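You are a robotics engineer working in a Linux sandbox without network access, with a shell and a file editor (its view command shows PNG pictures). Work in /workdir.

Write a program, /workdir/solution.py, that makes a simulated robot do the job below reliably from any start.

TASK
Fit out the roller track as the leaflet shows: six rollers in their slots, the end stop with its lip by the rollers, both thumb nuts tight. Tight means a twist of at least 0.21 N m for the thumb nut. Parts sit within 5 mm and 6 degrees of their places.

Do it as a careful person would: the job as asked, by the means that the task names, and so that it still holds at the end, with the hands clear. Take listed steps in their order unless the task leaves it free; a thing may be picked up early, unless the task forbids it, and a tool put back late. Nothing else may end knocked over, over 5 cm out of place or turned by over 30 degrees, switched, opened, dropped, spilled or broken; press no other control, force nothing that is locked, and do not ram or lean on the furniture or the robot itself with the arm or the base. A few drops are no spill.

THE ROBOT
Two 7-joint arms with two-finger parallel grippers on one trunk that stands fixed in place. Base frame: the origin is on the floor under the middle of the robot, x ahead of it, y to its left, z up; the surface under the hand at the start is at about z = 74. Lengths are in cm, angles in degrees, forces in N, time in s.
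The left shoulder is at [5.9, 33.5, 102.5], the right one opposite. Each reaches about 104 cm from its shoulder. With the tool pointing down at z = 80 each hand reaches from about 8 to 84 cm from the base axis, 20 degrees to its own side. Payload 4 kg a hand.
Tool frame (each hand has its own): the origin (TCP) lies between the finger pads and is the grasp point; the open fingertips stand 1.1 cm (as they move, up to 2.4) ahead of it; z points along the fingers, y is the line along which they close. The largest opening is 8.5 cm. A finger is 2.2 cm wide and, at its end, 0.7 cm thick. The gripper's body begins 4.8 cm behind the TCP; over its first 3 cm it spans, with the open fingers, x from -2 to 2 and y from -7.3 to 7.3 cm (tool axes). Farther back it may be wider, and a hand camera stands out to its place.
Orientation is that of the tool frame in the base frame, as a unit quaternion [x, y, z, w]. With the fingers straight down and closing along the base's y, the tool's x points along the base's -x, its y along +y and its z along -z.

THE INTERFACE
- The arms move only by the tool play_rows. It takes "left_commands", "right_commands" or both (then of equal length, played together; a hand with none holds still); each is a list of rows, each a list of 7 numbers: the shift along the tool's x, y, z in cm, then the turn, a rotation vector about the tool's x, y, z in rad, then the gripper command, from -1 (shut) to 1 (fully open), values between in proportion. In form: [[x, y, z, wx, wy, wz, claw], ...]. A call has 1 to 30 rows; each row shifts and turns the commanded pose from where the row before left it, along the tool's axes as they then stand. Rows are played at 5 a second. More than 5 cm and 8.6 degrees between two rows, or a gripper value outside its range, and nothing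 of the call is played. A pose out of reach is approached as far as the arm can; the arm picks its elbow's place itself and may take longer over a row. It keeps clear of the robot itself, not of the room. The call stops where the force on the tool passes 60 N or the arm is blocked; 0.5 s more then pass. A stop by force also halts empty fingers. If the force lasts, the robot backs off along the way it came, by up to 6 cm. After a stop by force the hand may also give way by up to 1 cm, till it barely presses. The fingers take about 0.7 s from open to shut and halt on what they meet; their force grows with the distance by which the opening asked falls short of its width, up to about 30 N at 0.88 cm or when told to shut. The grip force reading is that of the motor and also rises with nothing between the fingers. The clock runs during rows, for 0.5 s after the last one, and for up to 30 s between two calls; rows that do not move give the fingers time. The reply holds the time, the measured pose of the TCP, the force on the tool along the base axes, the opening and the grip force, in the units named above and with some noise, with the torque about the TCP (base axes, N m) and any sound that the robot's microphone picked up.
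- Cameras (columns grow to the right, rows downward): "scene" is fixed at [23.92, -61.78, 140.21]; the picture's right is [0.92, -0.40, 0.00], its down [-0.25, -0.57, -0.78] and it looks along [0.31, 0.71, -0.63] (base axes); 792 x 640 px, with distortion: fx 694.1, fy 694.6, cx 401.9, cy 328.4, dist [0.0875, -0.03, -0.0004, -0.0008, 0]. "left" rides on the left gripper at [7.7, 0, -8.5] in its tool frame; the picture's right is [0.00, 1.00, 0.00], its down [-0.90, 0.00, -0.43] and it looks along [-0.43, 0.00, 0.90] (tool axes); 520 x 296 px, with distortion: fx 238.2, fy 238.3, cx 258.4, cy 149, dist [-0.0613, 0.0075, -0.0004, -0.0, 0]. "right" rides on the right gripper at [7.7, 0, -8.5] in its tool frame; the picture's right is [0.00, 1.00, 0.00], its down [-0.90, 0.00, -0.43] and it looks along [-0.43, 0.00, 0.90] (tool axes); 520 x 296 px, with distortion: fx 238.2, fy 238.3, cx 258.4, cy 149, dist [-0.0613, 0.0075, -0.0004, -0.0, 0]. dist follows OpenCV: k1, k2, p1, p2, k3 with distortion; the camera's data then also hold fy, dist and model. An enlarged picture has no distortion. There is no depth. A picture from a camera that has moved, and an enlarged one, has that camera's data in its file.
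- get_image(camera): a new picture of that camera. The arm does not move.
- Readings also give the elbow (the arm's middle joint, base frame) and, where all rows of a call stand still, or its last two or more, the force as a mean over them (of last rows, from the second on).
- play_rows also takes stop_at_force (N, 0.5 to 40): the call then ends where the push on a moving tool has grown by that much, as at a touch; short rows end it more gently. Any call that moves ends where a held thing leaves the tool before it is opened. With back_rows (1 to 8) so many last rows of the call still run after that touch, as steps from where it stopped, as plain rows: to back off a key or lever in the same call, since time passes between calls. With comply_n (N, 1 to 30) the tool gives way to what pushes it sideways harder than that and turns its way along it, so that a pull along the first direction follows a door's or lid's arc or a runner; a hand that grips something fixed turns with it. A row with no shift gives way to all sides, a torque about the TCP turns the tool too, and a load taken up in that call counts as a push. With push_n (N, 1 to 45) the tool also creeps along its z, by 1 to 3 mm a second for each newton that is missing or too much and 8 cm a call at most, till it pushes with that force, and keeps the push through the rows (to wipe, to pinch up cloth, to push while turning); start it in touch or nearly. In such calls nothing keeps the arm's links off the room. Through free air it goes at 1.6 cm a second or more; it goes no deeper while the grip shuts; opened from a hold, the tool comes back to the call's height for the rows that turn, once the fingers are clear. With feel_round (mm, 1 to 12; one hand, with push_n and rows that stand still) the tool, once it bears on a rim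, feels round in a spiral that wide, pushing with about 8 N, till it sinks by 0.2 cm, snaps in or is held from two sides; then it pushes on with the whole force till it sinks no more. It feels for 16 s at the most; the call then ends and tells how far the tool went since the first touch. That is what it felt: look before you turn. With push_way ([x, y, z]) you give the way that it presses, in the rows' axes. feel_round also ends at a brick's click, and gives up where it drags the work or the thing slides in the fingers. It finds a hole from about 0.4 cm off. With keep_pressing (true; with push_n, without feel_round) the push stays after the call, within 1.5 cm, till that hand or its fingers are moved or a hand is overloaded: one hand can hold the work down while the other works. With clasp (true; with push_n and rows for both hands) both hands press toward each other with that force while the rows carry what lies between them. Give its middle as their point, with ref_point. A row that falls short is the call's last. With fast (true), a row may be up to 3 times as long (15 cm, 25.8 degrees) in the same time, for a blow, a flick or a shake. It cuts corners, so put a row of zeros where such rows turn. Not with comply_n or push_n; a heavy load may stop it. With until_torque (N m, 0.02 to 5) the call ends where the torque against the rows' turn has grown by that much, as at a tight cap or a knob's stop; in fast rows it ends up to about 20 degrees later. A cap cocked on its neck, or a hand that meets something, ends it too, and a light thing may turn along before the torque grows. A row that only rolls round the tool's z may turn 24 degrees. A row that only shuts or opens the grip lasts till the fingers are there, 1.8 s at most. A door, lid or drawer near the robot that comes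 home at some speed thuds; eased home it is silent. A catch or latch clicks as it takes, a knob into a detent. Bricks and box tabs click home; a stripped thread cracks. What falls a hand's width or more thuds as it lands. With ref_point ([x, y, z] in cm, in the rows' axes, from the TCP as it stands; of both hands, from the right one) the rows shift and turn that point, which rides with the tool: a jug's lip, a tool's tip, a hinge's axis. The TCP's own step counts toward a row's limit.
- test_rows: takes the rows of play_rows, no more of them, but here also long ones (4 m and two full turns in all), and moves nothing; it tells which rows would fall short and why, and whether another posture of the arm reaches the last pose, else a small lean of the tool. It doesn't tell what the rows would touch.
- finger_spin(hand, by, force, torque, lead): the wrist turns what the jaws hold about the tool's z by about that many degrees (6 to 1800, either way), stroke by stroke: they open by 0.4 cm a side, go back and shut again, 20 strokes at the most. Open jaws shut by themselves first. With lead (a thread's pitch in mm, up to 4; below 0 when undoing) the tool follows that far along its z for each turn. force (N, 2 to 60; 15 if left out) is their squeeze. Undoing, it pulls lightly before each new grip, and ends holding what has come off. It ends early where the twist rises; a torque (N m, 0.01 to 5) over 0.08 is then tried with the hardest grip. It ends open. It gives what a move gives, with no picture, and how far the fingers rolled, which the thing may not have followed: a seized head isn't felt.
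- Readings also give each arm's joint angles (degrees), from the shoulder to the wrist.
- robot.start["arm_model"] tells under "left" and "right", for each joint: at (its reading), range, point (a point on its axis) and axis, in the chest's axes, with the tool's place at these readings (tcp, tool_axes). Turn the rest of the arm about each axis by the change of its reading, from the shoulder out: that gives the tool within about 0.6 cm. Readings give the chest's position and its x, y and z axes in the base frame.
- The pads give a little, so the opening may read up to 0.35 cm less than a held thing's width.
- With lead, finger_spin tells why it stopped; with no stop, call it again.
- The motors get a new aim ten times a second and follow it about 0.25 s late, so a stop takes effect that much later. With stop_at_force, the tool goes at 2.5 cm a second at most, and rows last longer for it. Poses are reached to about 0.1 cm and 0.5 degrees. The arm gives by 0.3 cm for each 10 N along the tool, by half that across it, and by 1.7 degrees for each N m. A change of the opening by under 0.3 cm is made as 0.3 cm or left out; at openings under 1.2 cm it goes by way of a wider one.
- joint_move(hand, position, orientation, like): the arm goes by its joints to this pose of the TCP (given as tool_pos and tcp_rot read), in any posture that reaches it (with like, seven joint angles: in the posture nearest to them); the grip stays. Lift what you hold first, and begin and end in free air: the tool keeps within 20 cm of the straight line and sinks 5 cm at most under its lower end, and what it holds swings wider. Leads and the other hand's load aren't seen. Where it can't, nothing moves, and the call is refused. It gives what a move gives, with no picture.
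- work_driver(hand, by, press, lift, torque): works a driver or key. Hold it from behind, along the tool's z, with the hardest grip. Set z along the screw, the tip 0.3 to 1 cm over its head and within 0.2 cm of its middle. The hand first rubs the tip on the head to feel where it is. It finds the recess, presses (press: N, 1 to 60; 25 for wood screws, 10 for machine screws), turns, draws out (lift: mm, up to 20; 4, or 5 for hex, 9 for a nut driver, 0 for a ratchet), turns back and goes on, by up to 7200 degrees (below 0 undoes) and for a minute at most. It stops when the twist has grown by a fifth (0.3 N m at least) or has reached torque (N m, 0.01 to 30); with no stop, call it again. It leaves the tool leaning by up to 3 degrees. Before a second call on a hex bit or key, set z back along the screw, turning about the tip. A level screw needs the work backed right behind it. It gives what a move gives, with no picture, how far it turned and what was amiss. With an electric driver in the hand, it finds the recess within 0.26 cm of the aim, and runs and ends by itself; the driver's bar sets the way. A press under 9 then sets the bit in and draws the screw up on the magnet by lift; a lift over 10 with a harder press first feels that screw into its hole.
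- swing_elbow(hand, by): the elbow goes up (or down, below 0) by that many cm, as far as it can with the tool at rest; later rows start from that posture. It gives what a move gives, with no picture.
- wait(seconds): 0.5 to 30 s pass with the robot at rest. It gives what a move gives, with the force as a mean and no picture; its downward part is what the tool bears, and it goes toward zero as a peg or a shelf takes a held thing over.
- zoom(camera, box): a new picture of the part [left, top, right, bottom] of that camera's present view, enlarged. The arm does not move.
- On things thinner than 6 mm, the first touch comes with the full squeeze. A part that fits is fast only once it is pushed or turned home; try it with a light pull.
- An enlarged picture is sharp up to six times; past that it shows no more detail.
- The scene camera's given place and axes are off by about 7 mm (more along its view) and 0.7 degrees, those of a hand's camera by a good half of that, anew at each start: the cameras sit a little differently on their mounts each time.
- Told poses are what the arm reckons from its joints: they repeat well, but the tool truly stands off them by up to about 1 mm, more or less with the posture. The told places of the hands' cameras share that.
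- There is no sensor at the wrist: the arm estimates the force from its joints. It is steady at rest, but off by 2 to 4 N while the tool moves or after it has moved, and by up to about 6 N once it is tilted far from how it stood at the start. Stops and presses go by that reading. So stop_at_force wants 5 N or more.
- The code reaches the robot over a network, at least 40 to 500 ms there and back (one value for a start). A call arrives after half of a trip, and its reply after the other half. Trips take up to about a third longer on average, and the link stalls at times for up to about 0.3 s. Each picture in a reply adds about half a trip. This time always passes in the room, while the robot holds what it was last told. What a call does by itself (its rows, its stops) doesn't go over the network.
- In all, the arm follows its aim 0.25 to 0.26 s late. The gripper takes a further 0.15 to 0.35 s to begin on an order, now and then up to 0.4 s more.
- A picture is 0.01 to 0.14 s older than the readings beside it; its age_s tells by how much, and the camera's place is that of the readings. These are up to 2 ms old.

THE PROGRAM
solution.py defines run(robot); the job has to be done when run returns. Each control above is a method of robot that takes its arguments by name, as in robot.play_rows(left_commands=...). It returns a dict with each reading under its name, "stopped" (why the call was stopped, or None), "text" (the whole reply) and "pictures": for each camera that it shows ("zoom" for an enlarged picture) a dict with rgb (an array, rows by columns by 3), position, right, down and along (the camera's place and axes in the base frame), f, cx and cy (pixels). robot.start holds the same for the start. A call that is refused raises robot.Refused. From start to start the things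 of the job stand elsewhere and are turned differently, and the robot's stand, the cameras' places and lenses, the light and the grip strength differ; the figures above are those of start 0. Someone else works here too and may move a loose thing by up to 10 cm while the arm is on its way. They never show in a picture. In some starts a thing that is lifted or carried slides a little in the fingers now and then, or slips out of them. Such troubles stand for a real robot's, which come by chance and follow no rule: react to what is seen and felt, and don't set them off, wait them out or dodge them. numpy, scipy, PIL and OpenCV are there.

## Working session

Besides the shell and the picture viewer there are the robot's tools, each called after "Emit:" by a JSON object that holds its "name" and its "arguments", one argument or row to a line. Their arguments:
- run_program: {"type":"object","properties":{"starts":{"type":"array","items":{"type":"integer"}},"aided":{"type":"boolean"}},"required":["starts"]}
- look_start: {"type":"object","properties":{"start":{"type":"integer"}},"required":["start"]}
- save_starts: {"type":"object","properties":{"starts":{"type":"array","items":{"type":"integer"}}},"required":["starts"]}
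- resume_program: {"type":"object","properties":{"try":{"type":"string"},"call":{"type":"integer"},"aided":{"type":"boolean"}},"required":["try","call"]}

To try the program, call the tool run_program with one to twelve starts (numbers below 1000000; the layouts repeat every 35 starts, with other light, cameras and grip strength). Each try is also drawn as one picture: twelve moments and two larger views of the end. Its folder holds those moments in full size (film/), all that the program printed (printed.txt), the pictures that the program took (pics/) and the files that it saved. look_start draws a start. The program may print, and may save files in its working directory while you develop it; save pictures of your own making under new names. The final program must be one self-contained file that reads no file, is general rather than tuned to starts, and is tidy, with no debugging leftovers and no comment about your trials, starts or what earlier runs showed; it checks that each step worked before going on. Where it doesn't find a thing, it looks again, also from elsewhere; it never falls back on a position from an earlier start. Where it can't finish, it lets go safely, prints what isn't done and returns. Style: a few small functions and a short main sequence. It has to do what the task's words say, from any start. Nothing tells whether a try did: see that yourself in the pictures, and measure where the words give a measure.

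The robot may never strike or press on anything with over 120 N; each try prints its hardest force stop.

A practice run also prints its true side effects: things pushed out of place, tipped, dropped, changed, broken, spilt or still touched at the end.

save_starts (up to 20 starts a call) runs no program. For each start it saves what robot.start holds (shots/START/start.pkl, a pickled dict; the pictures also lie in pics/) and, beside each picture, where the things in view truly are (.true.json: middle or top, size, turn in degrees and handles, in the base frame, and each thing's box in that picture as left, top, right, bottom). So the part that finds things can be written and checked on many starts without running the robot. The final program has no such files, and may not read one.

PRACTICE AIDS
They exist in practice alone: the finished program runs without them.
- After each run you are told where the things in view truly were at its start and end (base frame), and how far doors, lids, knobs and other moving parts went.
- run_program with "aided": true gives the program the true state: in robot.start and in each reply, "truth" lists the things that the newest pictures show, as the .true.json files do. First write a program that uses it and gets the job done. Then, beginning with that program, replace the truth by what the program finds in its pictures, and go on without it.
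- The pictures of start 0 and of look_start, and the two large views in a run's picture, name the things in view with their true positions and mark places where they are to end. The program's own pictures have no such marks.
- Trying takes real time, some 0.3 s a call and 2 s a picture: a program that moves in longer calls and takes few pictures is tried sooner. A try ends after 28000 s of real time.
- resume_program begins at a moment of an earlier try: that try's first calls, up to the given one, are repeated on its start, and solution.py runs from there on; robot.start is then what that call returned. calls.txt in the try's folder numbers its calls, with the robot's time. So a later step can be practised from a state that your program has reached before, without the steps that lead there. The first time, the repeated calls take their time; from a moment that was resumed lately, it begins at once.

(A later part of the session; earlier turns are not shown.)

```bash
cd /workdir && ls && wc -l src/* && cat dev/build.sh dev/tail.py dev/resume.py dev/e4.py
```

```text
__pycache__
dev
old
pics
runs
shots
solution.py
src
start0
  104 src/a_geom.py
  326 src/b_vision.py
  109 src/c_hand.py
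   72 src/d_plan.py
  265 src/e_job.py
  876 total
#!/bin/bash
# build.sh [extra files]: all of src + extra -> solution.py   (dev/tail.py = logging)
cd /workdir; cat src/[a-e]_*.py "$@" > solution.py; python3 -m py_compile solution.py

# ---- development logging
import pickle as _pk, time as _tm, traceback as _tb, sys as _sys
_NAMES={'steel roller':'steel','rubber roller':'rubber','end stop':'stop','thumb nut':'nut'}
def ypr(T): return np.r_[T[:3, 3], Rotation.from_matrix(T[:3, :3]).as_euler('ZYX', degrees=True)]
class _Log:
    def __init__(s, robot):
        s.r, s.start, s.Refused, s.calls, s.n = robot, robot.start, robot.Refused, [], 0
        s.truth = robot.start.get('truth'); s.state = robot.start
        s.f = open('log.txt', 'w'); s.pics = []
    def say(s, *a):
        with np.printoptions(precision=2, suppress=True, linewidth=250): print(f'[{s.n}]', *a, file=s.f, flush=True)
    def err(s, name, at):
        c = [t for t in s.truth or [] if _NAMES.get(t['name']) == name]
        if not c: return ''
        mid = apply(at, [0, 0, 2.5 if name == 'stop' else 0])
        t = min(c, key=lambda t: norm(mid - t['centre']))
        dy = (ypr(at)[3] - t['yaw'] - 90 + 90) % 180 - 90 if name != 'nut' else 0
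        return f"ERR {np.round(mid - t['centre'], 2)} {dy:.1f} true {t['centre']} tilt {t['tilt']}"
    def __getattr__(s, name):
        def call(**kw):
            s.n += 1
            r = getattr(s.r, name)(**kw)
            if 'clock' in r:
                s.state = r
                side = kw.get('hand') or ('left' if 'left_commands' in kw else 'right')
                at = placed(r[side+'_tool_pos'], Rotation.from_quat(r[side+'_tcp_rot']).as_matrix())
                extra = {k: v for k, v in r.items() if not k.startswith(('left', 'right', 'chest', 'text', 'clock', 'truth', 'pictures')) and v}
                s.say('  >', name[:6], side[0], len(kw.get(side+'_commands', [])), {k: v for k, v in kw.items() if 'commands' not in k and k != 'hand'} or '', f"t={r['clock']}", unpack(at), 'gap', r[side+'_finger_gap'], 'F', r[side+'_force'], 'Tz', r[side+'_ft_torque'][2], 'q7', r[side+'_joint angles'][6], extra or '')
            if r.get('pictures'):
                s.truth = r.get('truth')
                s.pics.append(dict(n=s.n, camera=kw.get('camera'), picture=list(r['pictures'].values())[0], truth=s.truth, state={k: v for k, v in s.state.items() if k not in ('pictures', 'truth', 'text', 'arm_model')}))
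            return r
        return call
def _wrap(owner, name, after):
    old = getattr(owner, name)
    def new(*a, **k):
        try: r = old(*a, **k)
        except Setback as why:
            if name != 'go': LOG.say('SETBACK in', name, why)
            raise
        after(r, *a, **k); return r
    setattr(owner, name, new)
_jobs = []; _depth = [0]; _fits = []
_wrap(Job, '__init__', lambda r, j, robot: _jobs.append(j))
_wrap(Job, 'survey', lambda r, j: (LOG.say('survey track', ypr(j.track), 'mounts', *[ypr(h.mount)[:4] for h in j.hands], 'cpu', round(_tm.process_time())), LOG.say('   loose', *[f'{p.name} {ypr(p.at)[:5].round(1)}' for p in j.loose])))
_wrap(Job, 'next_move', lambda r, j, place: LOG.say('PLAN', r[0].part.name, r[0].hand.side, 'final' if r[1] else 'aside', f'cost {r[0].cost:.1f} take', unpack(r[0].part.at @ r[0].take).round(0), 'give', unpack(r[0].goal @ r[0].give).round(0)))
_wrap(Job, 'sight', lambda r, j, plan, held=None: LOG.say('sight', plan.part.name, 'slip', ypr(r[0] @ plan.give), 'goal', ypr(r[1])[:4] - ypr(plan.goal)[:4], 'miss', ypr(inv(r[1]) @ plan.hand.at @ r[0])[[0,1,2,4]], 'sh', np.array(_fits[-4:]), LOG.err(plan.part.name, plan.hand.at @ r[0])))
for _n in ('set_down', 'tighten', 'let_go', 'travel'): _wrap(Job, _n, lambda *a, **k: None)
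_wrap(Job, 'pick', lambda r, j, plan: LOG.say('gripping', plan.part.name, 'gap', plan.hand.gap, LOG.err(plan.part.name, plan.part.at)))
_wrap(Job, 'release', lambda r, j, hand, part, goal: LOG.say('released', part.name, 'off', ypr(inv(goal) @ part.at), LOG.err(part.name, part.at)))
_bring = Job.bring
def _limited(j, place):
    if j.setbacks >= 4: raise RuntimeError('too many setbacks')
    return _bring(j, place)
Job.bring = _limited
_fit, _measure, _detect = fit, measure, detect
def fit(*a, **k):
    r = _fit(*a, **k); _fits.append(r[1]); return r
def detect(*a, **k):
    _depth[0] += 1
    try: return _detect(*a, **k)
    finally: _depth[0] -= 1
def measure(views, name, at, *a, **k):
    r = _measure(views, name, at, *a, **k)
    if not _depth[0]: LOG.say('measure', name, ypr(r[0]), f'sh {r[1]:.2f}', np.array(_fits[-2:]), LOG.err(name, r[0]))
    return r
_run = run
def run(robot):
    global LOG
    LOG = _Log(robot)
    try:
        _run(LOG)
    except Exception:
        LOG.say(_tb.format_exc()); print(_tb.format_exc()[-600:])
    finally:
        LOG.say('END cpu', round(_tm.process_time()))
        for p in LOG.pics:
            p['picture'] = dict(p['picture']); p['picture']['rgb'] = cv2.imencode('.png', p['picture']['rgb'])[1]
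        j = _jobs[0]
        _pk.dump(dict(pics=LOG.pics, hands={h.side: (h.mount, h.white, j.track) for h in j.hands}), open('log.pkl', 'wb'))
"""resume.py RUN NFITTED [extra.py]: solution.py that goes on with a job calibrated as in RUN"""
import sys,pickle,glob,subprocess
d=pickle.load(open(glob.glob(f'/workdir/runs/{sys.argv[1]}*/log.pkl')[0],'rb'))['hands']
code=f'''
_H={ {k:[x.tolist() for x in v] for k,v in d.items()} }
_init0 = Job.__init__
def _init(j, robot):
    _init0(j, robot)
    for h in j.hands:
        h.mount, h.white, j.track = (np.array(x) for x in _H[h.side]); h.white = h.white.astype(np.float32)
        h.claw = -1.0 if robot.start[h.side + '_finger_force'] > 10 else h.gap / 4.25 - 1; h.took_at = h.at
    j.views = [None]
    j.fitted = [Part(p.name, raised(j.track @ p.at, -.7 * (p.name == 'nut'))) for p in STEPS[:{sys.argv[2]}]]
Job.__init__ = _init
def run(robot):
    job = Job(robot)
    try:
        for place in STEPS[len(job.fitted):][:COUNT]: job.fit_part(place)
    except Setback as why: print('Not done', why)
COUNT = 9
'''
open('/workdir/dev/_r.py','w').write(code)
subprocess.run(['/workdir/dev/build.sh','dev/_r.py',*sys.argv[3:],'dev/tail.py'])

def run(robot):
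    job = Job(robot); job.survey()
    def nut():
        robot.get_image(camera=hand.side)
        return [(t['centre'], t['yaw']) for t in LOG.truth if t['name'] == 'thumb nut' and t['centre'][2] > 79 and t['centre'][0] < 60]
    place = STEPS[8]; part = job.loose[0]
    plan = job.plan(part, [job.track @ place.at], (12, -12)); hand = plan.hand
    job.pick(plan); job.set_down(plan, place); goal = job.tighten(plan); print('after leaning', nut()); job.release(hand, part, goal)
    plan = job.plan(part, [goal], (0,)); hand = plan.hand; job.pick(plan); print('regripped', nut())
    for tq in (.1, .15, .21, .25, .3, .4, .4):
        print(tq, hand.spin(60, tq), nut())
```

```bash
cd /workdir && cat src/a_geom.py src/d_plan.py
```

```text
"""Fit out the roller track: four steel rollers, two rubber rollers, the end stop, two thumb nuts.

Lengths are in cm and angles in degrees; a pose is a 4 x 4 matrix in the base frame.
The hand cameras are calibrated on the track itself. Every part is found by its colours
and measured by fitting its outline: before it is gripped, in the grip, and in its place.
"""
from collections import Counter, namedtuple
from contextlib import suppress
from copy import copy
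from itertools import combinations, product

import cv2
import numpy as np
from numpy.linalg import inv, norm
from scipy.spatial.transform import Rotation

TABLE = 74.0
RAIL_TOP, AXLE_HEIGHT, STUD_TOP, STUD_X, STOP_PLATE = 5.0, 4.0, 6.75, 7.6, 0.4
NUT_SET_ON, NUT_TIGHT, THREAD = 6.9, 6.2, 0.125  # heights of its middle, and the pitch
SLOT_Y = [31.8, 26.8, 21.8, 16.8, 11.8, 6.8]
LEAFLET = ["steel", "steel", "steel", "rubber", "steel", "rubber"]  # from the open end to the stop


# ---------------------------------------------------------------- poses and shapes

def pose(x=0.0, y=0.0, z=0.0, yaw=0.0, pitch=0.0, roll=0.0):
    return placed([x, y, z], Rotation.from_euler("ZYX", [yaw, pitch, roll], degrees=True).as_matrix())


def placed(position, axes):
    result = np.eye(4)
    result[:3, :3], result[:3, 3] = axes, position
    return result


def nudge(six):
    """The pose of a shift and a rotation vector."""
    return placed(six[:3], Rotation.from_rotvec(six[3:6], degrees=True).as_matrix())


def apply(at, points):
    return np.asarray(points, float) @ at[:3, :3].T + at[:3, 3]


def apart(a, b):
    return norm(a[:3, 3] - b[:3, 3])


def angle(a, b):
    return np.degrees(np.arccos(np.clip(np.dot(a, b), -1, 1)))


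def box(xs, ys, zs):
    return np.array(list(product(xs, ys, zs)), float)


def turned(profile, sides=24):
    """Corners of a convex body round z; the profile lists (radius, z)."""
    a = np.arange(sides) * 2 * np.pi / sides
    return np.vstack([np.c_[r * np.cos(a), r * np.sin(a), np.full(sides, z)] for r, z in profile])


def track_shape():
    """Origin on the table between the studs, y along the rails. A shape is a list of convex bodies."""
    bodies = [box((-9.5, 9.5), (-2.2, 2.2), (4.6, RAIL_TOP))]
    bodies += [box((-6.8, 6.8), ys, (0, 1.6)) for ys in ((3.45, 4.85), (33.15, 34.55))]
    cuts = [-2.2, *SLOT_Y[::-1], 34.8]
    for side, (a, b) in product((1, -1), zip(cuts, cuts[1:])):
        wall, first, last = (6.8 * side, 7.2 * side), a in SLOT_Y, b in SLOT_Y
        tooth = [box(wall, (a + first * gap, b - last * gap), [z])
                 for gap, z in ((0.47, 3.4), (0.47, 4.5), (0.75, RAIL_TOP))]
        bodies += [box((6.8 * side, 9.5 * side), (a, b), (0, 0.25)), box(wall, (a, b), (0, 3.6)), np.vstack(tooth)]
    return bodies


def roller_shape(radius):
    """Origin in the middle, x along the axle."""
    return [turned([(r, -half), (r, half)], sides)[:, [2, 0, 1]]
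            for r, half, sides in ((radius, 6.3, 24), (1.35, 6.5, 24), (0.4, 8, 12))]


def stop_shape():
    """Origin under the middle of the plate, y toward the lip."""
    return [box((-9.5, 9.5), (-2, 2), (0, STOP_PLATE)), box((-3.6, 3.6), (1.6, 2), (0, 4.95))]


def nut_shape():
    """Origin in the middle; the knob, and the hub under it."""
    return [turned([(1.47, -0.4), (1.47, 0.8)]), turned([(0.75, -0.8), (0.75, -0.4)], 12)]


def tip_ahead(gap):
    """How far the fingertips stand ahead of the TCP; they swing forward as they close."""
    return np.sqrt(5.75 ** 2 - (gap / 2 - 0.55) ** 2) - 3.3


def finger_shape(gap):
    tip, inner = tip_ahead(gap), gap / 2
    profiles = [(1.15, [(inner, tip), (inner + 0.75, tip), (inner + 1.4, tip - 3.2), (inner, tip - 3.8)]),
                (1.5, [(inner + 1.4, tip - 3.2), (inner + 3.2, tip - 4.8), (inner + 3.2, tip - 5.6), (inner, tip - 3.8)]),
                (2.0, [(inner, tip - 4.2), (inner + 3.2, tip - 5.2), (7.0, -8.0), (0.5, -7.0)])]
    return [np.array([(x, side * y, z) for x in (-half, half) for y, z in corners])
            for side in (1, -1) for half, corners in profiles]


# ---------------------------------------------------------------- choosing a grip

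# point: where the pads meet the part; depth: how far the fingertips pass it; yaws: the ways to grip it;
# turns: yaws that leave it the same; rolls: sideways slants that it gives way to as the fingers shut
Hold = namedtuple("Hold", "point depth width opening yaws turns rolls")
HOLDS = {"steel": Hold((0, 0, 0), 0.75, 3.0, 4.5, (0,), (0, 180), (0,)),
         "rubber": Hold((0, 0, 0), 0.75, 3.1, 4.6, (0,), (0, 180), (0,)),
         "stop": Hold((0, 1.8, 3.3), 1.6, 0.4, 2.8, (0, 180), (0,), range(-24, 25, 8)),
         "nut": Hold((0, 0, 0.25), 0.5, 2.9, 4.5, (0,), range(0, 360, 15), range(-12, 13, 6))}
LEANS = (0, 4, -4, 8, -8, 12, -12, 16, -16, 24, -24, 32, -32)
Plan = namedtuple("Plan", "cost hand part take give goal")


def grasp(hold, yaw, lean, roll=0):
    """The tool's pose in the part's frame; lean is about the line along which the fingers close."""
    pads = pose(*hold.point, yaw) @ pose(z=0.9 * abs(np.sin(np.radians(lean)))) @ DOWN @ pose(pitch=lean, roll=roll)
    return pads @ pose(z=hold.depth - tip_ahead(hold.width))


def hand_points(gap):
    """Points all over the fingers, the camera and the wrist, in the tool's frame."""
    bodies = finger_shape(gap) + [box((4, 10.5), (-2.5, 2.5), (-12, -6.5)), turned([(4.7, -8), (4.7, -25)], 6)]
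    return np.vstack([np.linspace(a, b, 8) for body in bodies for a, b in combinations(body, 2)])


class Relief:
    """The height of the table with these things (shape, pose) on it."""
    CELL, CORNER = 0.2, np.array([20, -70])

    def __init__(self, things):
        self.heights, layers = np.full((700, 450), TABLE, np.float32), []
        for corners in (apply(at, body) for shape, at in things for body in shape):
            levels = np.unique(corners[:, 2].round(1))
            layers += [(top, corners[corners[:, 2] > low - 0.06]) for low, top in zip(levels, levels[1:])]
        for top, corners in sorted(layers, key=lambda layer: layer[0]):
            cv2.fillConvexPoly(self.heights, cv2.convexHull(self.cells(corners).round().astype(np.int32)), top)

    def cells(self, points):
        return (points[:, :2] - self.CORNER) / self.CELL

    def under(self, points):
        return sample(self.heights, self.cells(points)[None])[0]

    def clears(self, points):
        return (points[:, 2] > self.under(points) + 0.2).all()


def crowding(points, edge):
    """How far the points pass a board that stands at this x and leans back, as the leaflet does."""
    return max((points[:, 0] - edge - (points[:, 2] - TABLE) * 0.45).max(), 0)


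def best_plan(hands, part, goals, leans, relief, edge, chance):
    """The easiest way for one hand to take the part and set it at one of the goals, or None."""
    hold, plans = HOLDS[part.name], []
    points = hand_points(hold.opening), hand_points(hold.width + 0.7)
    edge = max(edge, apply(part.at, np.vstack(KINDS[part.name].shape))[:, 0].max())

    def effort(hand, at, points):
        if not (hand.can_reach(at) and hand.can_reach(raised(at, 3)) and relief.clears(apply(at, points))):
            return np.inf
        return norm(hand.stretch(at)) / 10 + (hand.twist(at) / 90) ** 2 + 3 * crowding(apply(at, points), edge)

    for hand, yaw, lean in product(hands, hold.yaws, leans):
        give = grasp(hold, yaw, lean)
        takes = [(grasp(hold, yaw + turn, lean, roll), abs(lean) / 8 + abs(roll) / 4) for turn, roll in product(hold.turns, hold.rolls)]
        cost, take = min(((effort(hand, part.at @ take, points[0]) + extra, take) for take, extra in takes), key=lambda one: one[0])
        for goal in [goal @ pose(yaw=turn) for goal in goals for turn in hold.turns if cost < np.inf]:
            total = cost + effort(hand, goal @ give, points[1]) + apart(part.at, goal) / 20
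            plans.append(Plan(total + chance(), hand, part, take, give, goal))
    return min((plan for plan in plans if plan.cost < np.inf), key=lambda plan: plan.cost, default=None)
```

```bash
cd /workdir && cat src/c_hand.py src/e_job.py
```

```text
# ---------------------------------------------------------------- moving

DOWN = pose(pitch=180)
REACH, WRIST = 72.3, 31.0  # shoulder to wrist at the most; wrist to TCP


class Setback(Exception):
    """A move went otherwise than meant."""


def unpack(at):
    """A tool pose as position, heading, and lean from straight down (rotation vector, level)."""
    axis = np.cross([0, 0, -1], at[:3, 2])
    lean = axis / max(norm(axis), 1e-9) * angle([0, 0, -1], at[:3, 2])
    upright = inv(nudge(np.r_[0, 0, 0, lean])) @ at @ DOWN
    return np.r_[at[:3, 3], np.degrees(np.arctan2(upright[1, 0], upright[0, 0])), lean[:2]]


def pack(six):
    return nudge([*six[:3], *six[4:], 0]) @ pose(yaw=six[3]) @ DOWN


def raised(at, by):
    return pose(z=by) @ at


class Hand:
    def __init__(self, robot, side):
        self.robot, self.side, self.sense = robot, side, 1 if side == "left" else -1
        self.shoulder = np.add(robot.start["chest position"], robot.start["arm_model"][side]["point"][1])
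        self.mount, self.white, self.claw, self.took_at = np.eye(4), None, 1.0, None
        self.rest = pose(38, 42 * self.sense, 100, 90 * self.sense) @ DOWN
        self.read(robot.start)

    def read(self, reply):
        self.at = placed(reply[self.side + "_tool_pos"], Rotation.from_quat(reply[self.side + "_tcp_rot"]).as_matrix())
        self.gap, self.wrist = reply[self.side + "_finger_gap"], reply[self.side + "_joint angles"][6]
        return reply

    def play(self, rows, **options):
        return self.read(self.robot.play_rows(**{self.side + "_commands": rows}, **options))

    def stretch(self, at):
        """From the shoulder to the wrist, with the tool at this pose."""
        return apply(at, [0, 0, -WRIST]) - self.shoulder

    def bearing(self, at):
        return np.degrees(np.arctan2(*self.stretch(at)[1::-1]))

    def twist(self, at):
        """The last joint's angle that this pose needs with the elbow up."""
        return 180 - (self.sense * (unpack(at)[3] - self.bearing(at))) % 360

    def can_reach(self, at):
        return norm(self.stretch(at)) < REACH and abs(self.twist(at)) < 160

    def drawn_in(self, at):
        """The pose, moved level toward the shoulder as far as needed to lie within reach."""
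        arm = self.stretch(at)
        excess = max(1 - np.sqrt(REACH ** 2 - arm[2] ** 2) / norm(arm[:2]), 0)
        return pose(*(-arm[:2] * excess)) @ at

    def unwound(self, at, twist):
        """As unpack, with the heading that the last joint reaches without passing its end."""
        six = unpack(at)
        six[3] += 360 * np.round((self.bearing(at) + self.sense * (180 - twist) - six[3]) / 360)
        return six

    def move(self, *goals, step=4.0, **options):
        """Go through the poses in straight lines, step cm a row; False if something stopped the hand."""
        last, at, rows = self.unwound(self.at, self.wrist), self.at, []
        for goal in goals:
            six = self.unwound(goal, self.twist(goal))
            short = (six[3] - last[3] + 180) % 360 - 180
            six[3] = last[3] + short if abs(short) < 25 else six[3]
            change = six - last
            count = int(max(norm(change[:3]) / step, (abs(change[3]) + norm(change[4:])) / min(8, step * 4))) + 1
            for k in range(1, count + 1):
                row, at = inv(at) @ pack(last + change * k / count), pack(last + change * k / count)
                rows.append([*row[:3, 3].tolist(), *Rotation.from_matrix(row[:3, :3]).as_rotvec().tolist(), self.claw])
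            last = six
        rows += [[0] * 6 + [self.claw]]
        return not any(self.play(rows[k:k + 30], **options)["stopped"] for k in range(0, len(rows), 30))

    def settle(self, goal):
        """Go to the pose and trim what is left over."""
        for _ in range(4):
            self.move(goal, step=1.0)
            if apart(self.at, goal) < 0.04:
                return

    def grip(self, gap):
        self.claw = float(np.clip(gap / 4.25 - 1, -1, 1))
        self.play([[0] * 6 + [self.claw]] * 2)

    def spin(self, by, torque):
        """Turn what lies between the fingers down a thread, and open. How far it went, and if it took the torque."""
        reply = self.read(self.robot.finger_spin(hand=self.side, by=by, force=15, torque=torque, lead=THREAD * 10))
        self.claw = self.gap / 4.25 - 1
        return reply.get("fingers rolled", 0), "rose to the torque" in (reply["stopped"] or "")

    def feel_in(self):
        """Bearing on a stud, feel round until the hole drops over it."""
        self.play([[0] * 6 + [self.claw]] * 2, push_n=7, feel_round=5)

    def look(self):
        view = View(self, self.robot.get_image(camera=self.side)["pictures"][self.side])
        return view.without([(finger_shape(self.gap), self.at)])


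# ---------------------------------------------------------------- the job

# at: the part's place in the track's frame; clear: from this far above, it touches nothing yet
Place = namedtuple("Place", "name at clear")
STEPS = [Place(name, pose(0, y, AXLE_HEIGHT), 3.0)
         for name in ("steel", "rubber") for y, wanted in zip(SLOT_Y, LEAFLET) if wanted == name]
STEPS += [Place("stop", pose(z=RAIL_TOP), STUD_TOP - RAIL_TOP + 0.4)]
STEPS += [Place("nut", pose(x, 0, NUT_SET_ON), 1.1) for x in (STUD_X, -STUD_X)]
OUTLOOKS = [(-10, 6, 26, 15, 0), (0, 29, 24, 90, 0), (0, 5, 22, 90, 0), (3, 17, 24, 180, 25), (3, 4, 14.5, 180, 0)]
SLIPS = {"nut": moves(x=(-0.8, 0.8, 0.1), z=(0, 0.8, 0.1))}
SLIPS["steel"] = SLIPS["rubber"] = SLIPS["stop"] = moves(x=(-2, 2, 0.25), z=(0, 1.5, 0.25), pitch=(-30, 30, 3))
NEAR_MISSES = [0, 0, 0.2, -0.2, 0.1, -0.1, 0.35, -0.35]
CRUISE = TABLE + 14.5
MOVES_A_PART = 12


class Part:
    def __init__(self, name, at):
        self.name, self.at = name, at


def shapes(parts):
    return [(KINDS[part.name].shape, part.at) for part in parts]


def sits_at(name, at, goal):
    miss = inv(goal) @ at
    high, tilt = (0.6, 0.07) if name in LEAFLET else (0.35, 0.045)
    return -0.9 < miss[2, 3] < high and norm(miss[:2, 3]) < 0.55 and (name == "nut" or abs(miss[2, 0]) < tilt)


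class Job:
    def __init__(self, robot):
        self.robot, self.hands = robot, [Hand(robot, side) for side in ("left", "right")]
        self.track, self.views, self.loose, self.fitted = None, [], [], []
        self.random, self.setbacks = np.random.default_rng(0), 0

    def go(self, hand, *goals, **options):
        if not hand.move(*map(hand.drawn_in, goals), **options):
            raise Setback("the hand was stopped on its way")

    def travel(self, hand, goal, via=()):
        """Go there over the work with the other hand at rest, and keep back from the leaflet while turning."""
        other = self.hands[hand.sense > 0]
        if apart(other.at, other.rest) > 3:
            self.go(other, *self.route(other.at, other.rest))
        self.go(hand, *self.route(hand.at, goal, via))

    def route(self, start, goal, via=()):
        ends = [raised(at, max(CRUISE - at[2, 3], 0)) for at in (start, goal)]
        limit = np.inf if self.track is None else self.track[0, 3] + 12.5
        middle = [ends[0], *(placed([x, y, ends[1][2, 3]], at[:3, :3]) for (x, y), at in zip(via, ends)), ends[1]]
        lift = raised(start, min(ends[0][2, 3] - start[2, 3], 3))
        return [lift, ends[0], *(pose(x=min(limit - at[0, 3], 0)) @ at for at in middle), ends[1], goal]

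    def find_track(self):
        hand = self.hands[0]
        for x, y in ((53, 8), (60, -5), (45, 25), (45, -10)):
            self.travel(hand, pose(x, y, 104) @ DOWN)
            if found := detect([hand.look()], "track", [0], (62, -5), (25, 35)):
                self.track = found[0]
                return
        raise Setback("the track is not to be seen")

    def look_round(self, hand, shift):
        hand.grip(8.5)
        for x, y, z, yaw, lean in OUTLOOKS:
            outlook = pose(x + shift[0] - abs(shift[0]) / 2, 16 + (y + shift[1]) * hand.sense, z, yaw * hand.sense)
            self.travel(hand, self.track @ outlook @ DOWN @ pose(pitch=lean))
            yield hand.look()

    def survey(self):
        """Look over the table with both hands and find the parts that are not yet fitted."""
        shift = self.random.uniform(-1, 1, 2) * min(2 * self.setbacks, 6)
        left, right = (list(self.look_round(hand, shift)) for hand in self.hands)
        if not self.views:
            calibrate(left, self.track)
            calibrate(right, self.track)
            self.track = fit(left + right, KINDS["track"], self.track, FREEDOM["track"], reach=1.0)[0]
        self.views, self.loose = [view.without(shapes(self.fitted)) for view in left + right], []
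        for name, count in Counter(place.name for place in STEPS[len(self.fitted):]).items():
            for heights in (KINDS[name].heights[:1], KINDS[name].heights):
                found = detect(self.views, name, heights, apply(self.track, [-1.5, 16, 0])[:2], (25, 56))
                if len(found) >= count:
                    break
            self.loose += [Part(name, at) for at in found[:count]]

    def relief(self, but):
        return Relief(shapes(part for part in [Part("track", self.track), *self.fitted, *self.loose] if part is not but))

    def plan(self, part, goals, leans=LEANS):
        return best_plan(self.hands, part, goals, leans, self.relief(part), self.track[0, 3] + 17,
                         lambda: self.random.uniform(0, min(self.setbacks, 3)))

    def is_bare(self, points):
        """Whether some view shows nothing but the table at these points."""
        return any(sample(view.classes["plain"] * (1 - view.classes["dark"]) * view.free, view.project(points)[None]).mean() > 0.97
                   for view in self.views)

    def plan_aside(self, part):
        """A plan to a bare spot in front of the track that both hands reach."""
        corners, relief, spots = np.vstack(KINDS[part.name].shape), self.relief(part), []
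        patch = box(*(np.arange(-half - 2.5, half + 2.6, 1.0) for half in corners.max(axis=0)[:2]), [corners[:, 2].min()])
        for x, y in product((-14.5, -17.5, -20.5), range(-12, 36, 3)):
            spot = self.track @ pose(x, y, -corners[:, 2].min(), 90)
            if (all(norm(hand.stretch(raised(spot, 6) @ DOWN)) < REACH - 1 for hand in self.hands)
                    and relief.under(apply(spot, patch)).max() < TABLE + 0.1 and self.is_bare(apply(spot, patch))):
                spots.append(spot)
        spots.sort(key=lambda spot: apart(spot, self.track))
        return self.plan(part, [spot @ pose(yaw=yaw) for spot in spots[:3] for yaw in HOLDS[part.name].yaws])

    def next_move(self, place):
        """The plan to carry out next, and whether it ends at the place; parts in the frame go out first."""
        parts = [part for part in self.loose if part.name == place.name]
        goal = self.track @ place.at
        parts = [part for part in parts if apart(part.at, goal) < 2.5] or parts
        for leans in ((0,), (3, -3), (6, -6), (9, -9), (12, -12)) if place.name == "nut" else (LEANS,):
            if plan := min(filter(None, (self.plan(part, [goal], leans) for part in parts)), key=lambda plan: plan.cost, default=None):
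                break
        inside = [part for part in self.loose if place.name != "nut" and not (plan and part is plan.part)
                  and (abs(apply(inv(self.track), part.at[:3, 3])[:2] - (0, 16)) < (8, 19)).all()]
        if plan and not inside:
            return plan, True
        for part in inside or sorted(parts, key=lambda part: -part.at[0, 3]):
            if plan := self.plan_aside(part):
                return plan, False
        raise Setback("no such part is in sight and within reach")

    def pick(self, plan):
        """Grip the part, checking on the way down that it is still there."""
        hand, part, hold, views = plan.hand, plan.part, HOLDS[plan.part.name], []
        hand.grip(hold.opening)
        self.travel(hand, raised(part.at @ plan.take, 8))
        for height in (1.5, 0):
            views.append(hand.look())
            at, share = measure(views[-1], part.name, part.at)
            if share < 0.45 or apart(at, part.at) > 1.5:
                raise Setback("the part is not where it was")
            part.at = locate(views, part.name, at)
            hand.move(raised(part.at @ plan.take, height), step=0.7, stop_at_force=10)
            if apart(hand.at, raised(part.at @ plan.take, height)) > 0.5:
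                raise Setback("the fingers met something")
        hand.grip(0)
        hand.took_at = hand.at
        if abs(hand.gap - hold.width) > 0.25:
            raise Setback("the grip missed the part")

    def sight(self, plan, last=None):
        """From one view: the part's pose in the tool's frame, and the goal's pose as the track shows there."""
        hand, name, kind, hold = plan.hand, plan.part.name, KINDS[plan.part.name], HOLDS[plan.part.name]
        if abs(hand.gap - hold.width) > 0.25:
            raise Setback("the part has slipped out")
        view, meant, pads = hand.look(), hand.at @ inv(plan.give), plan.give @ pose(z=tip_ahead(hold.width) - hold.depth)
        starts = [meant, meant if last is None else hand.at @ last, align(view, kind, meant, pads @ SLIPS[name] @ inv(pads))]
        fits = [fit([view], kind, start, [0.15, 0.02, 0.06, 0.1, 0.6 * (name != "nut"), 0.1], pads, 0.3) for start in starts]
        at, share = fits[np.argmax([share + favour for (_, share), favour in zip(fits, (0.1, 0.05, 0))])]
        if share < 0.4:
            raise Setback("the part sits askew in the fingers")
        view = view.without([(kind.shape, at), *shapes(self.fitted)])
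        near = pose(*apply(inv(self.track), at[:3, 3]))
        track = fit([view], KINDS["track"], self.track, [0.1, 0.1, 0, 0, 0, 0.1], near, 0.3)[0]
        return inv(hand.at) @ at, track @ inv(self.track) @ plan.goal

    def detour(self, plan):
        """Points that lead a nut beside the rollers to its stud, as it could fall between them."""
        (x, y, _), goal = (apply(inv(self.track), at[:3, 3]) for at in (plan.part.at, plan.goal))
        if plan.part.name != "nut" or not self.fitted or y < 0 or abs(goal[0]) > 9:
            return []
        return apply(self.track, [(np.copysign(12, x), y, 0), (np.copysign(12, x), -1.5, 0)])[:, :2]

    def set_down(self, plan, place):
        """Carry the part to its goal and lower it; at a place, until it is seen to sit there."""
        hand, above, clear = plan.hand, plan.goal @ plan.give, place.clear if place else 1.0
        self.travel(hand, raised(above, max(CRUISE - above[2, 3], clear + 2)), self.detour(plan))
        held, goal = self.sight(plan)
        for offset in NEAR_MISSES:
            self.go(hand, raised(goal @ inv(held), clear + 1), raised(goal @ inv(held), clear), step=1.0)
            held, goal = self.sight(plan, held)
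            seat = goal @ pose(x=offset) @ inv(held)
            hand.settle(raised(seat, clear))
            hand.move(raised(seat, -0.3), step=0.3, stop_at_force=7)
            if place and place.name not in LEAFLET and hand.at[2, 3] > seat[2, 3] + 0.3:
                hand.feel_in()
            held, goal = self.sight(plan, held)
            plan.part.at = hand.at @ held
            if not place or sits_at(place.name, plan.part.at, goal):
                return
            hand.move(raised(hand.at, seat[2, 3] + clear + 1 - hand.at[2, 3]), step=0.5)
        raise Setback("the part does not go in")

    def tighten(self, plan):
        """Spin the nut down its stud until it takes the torque, and snug it up. A leaning hand makes short strokes."""
        hand, start, turns = plan.hand, plan.hand.at, 0.0
        seated = raised(plan.goal, NUT_TIGHT - NUT_SET_ON)
        stroke, back = (720, 0) if angle(start[:3, 2], [0, 0, -1]) < 3 else (90, -45)
        for _ in range(4320 // stroke + 2):
            rolled, tight = hand.spin(stroke, 0.25)
            if tight and rolled < 20:
                hand.spin(60, 0.4)
                return seated
            turns += rolled / 360
            hand.move(raised(start, max(-THREAD * turns, seated[2, 3] - plan.part.at[2, 3])) @ pose(yaw=back))
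        raise Setback("the nut does not come tight")

    def release(self, hand, part, goal):
        """Let go, rise, and see that the part has stayed."""
        hand.grip(max(HOLDS[part.name].width + 0.7, hand.gap))
        self.go(hand, raised(hand.at, 3), raised(hand.at, 8), step=1.5)
        view = hand.look()
        at, share = measure(view, part.name, goal)
        part.at = locate([view], part.name, at)
        if share < 0.4 or not sits_at(part.name, part.at, goal):
            raise Setback("the part has not stayed where it was put")

    def let_go(self):
        """After a setback: put back what a hand still holds, and open it."""
        for hand in self.hands:
            if hand.claw == -1:
                if hand.gap > 0.2 and apart(hand.at, hand.took_at) > 0.5:
                    self.travel(hand, raised(hand.took_at, 7))
                    hand.move(hand.took_at, step=0.4, stop_at_force=12)
                hand.grip(hand.gap + 1.2)

    def bring(self, place):
        """Make the next move toward filling this place; True once it is filled."""
        plan, final = self.next_move(place)
        self.pick(plan)
        if not (final and sits_at(place.name, plan.part.at, plan.goal)):
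            self.set_down(plan, place if final else None)
        goal = self.tighten(plan) if final and place.name == "nut" else plan.goal
        self.release(plan.hand, plan.part, goal)
        if final:
            self.loose.remove(plan.part)
            self.fitted.append(plan.part)
        return final

    def fit_part(self, place):
        """Fill this place; after a setback look again and try anew."""
        self.setbacks = 0
        for _ in range(MOVES_A_PART):
            try:
                if not self.loose:
                    self.let_go()
                    self.survey()
                if self.bring(place):
                    return
            except (Setback, self.robot.Refused) as why:
                print(f"{place.name}: {why}")
                self.setbacks, self.loose = self.setbacks + 1, []
        raise Setback("no try worked")


def run(robot):
    job = Job(robot)
    try:
        job.find_track()
        for place in STEPS:
            job.fit_part(place)
    except (Setback, robot.Refused) as why:
        print(f"Not done ({why}):", ", ".join(place.name for place in STEPS[len(job.fitted):]))
    with suppress(Setback, robot.Refused):
        job.let_go()
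        job.travel(job.hands[0], job.hands[0].rest)
```

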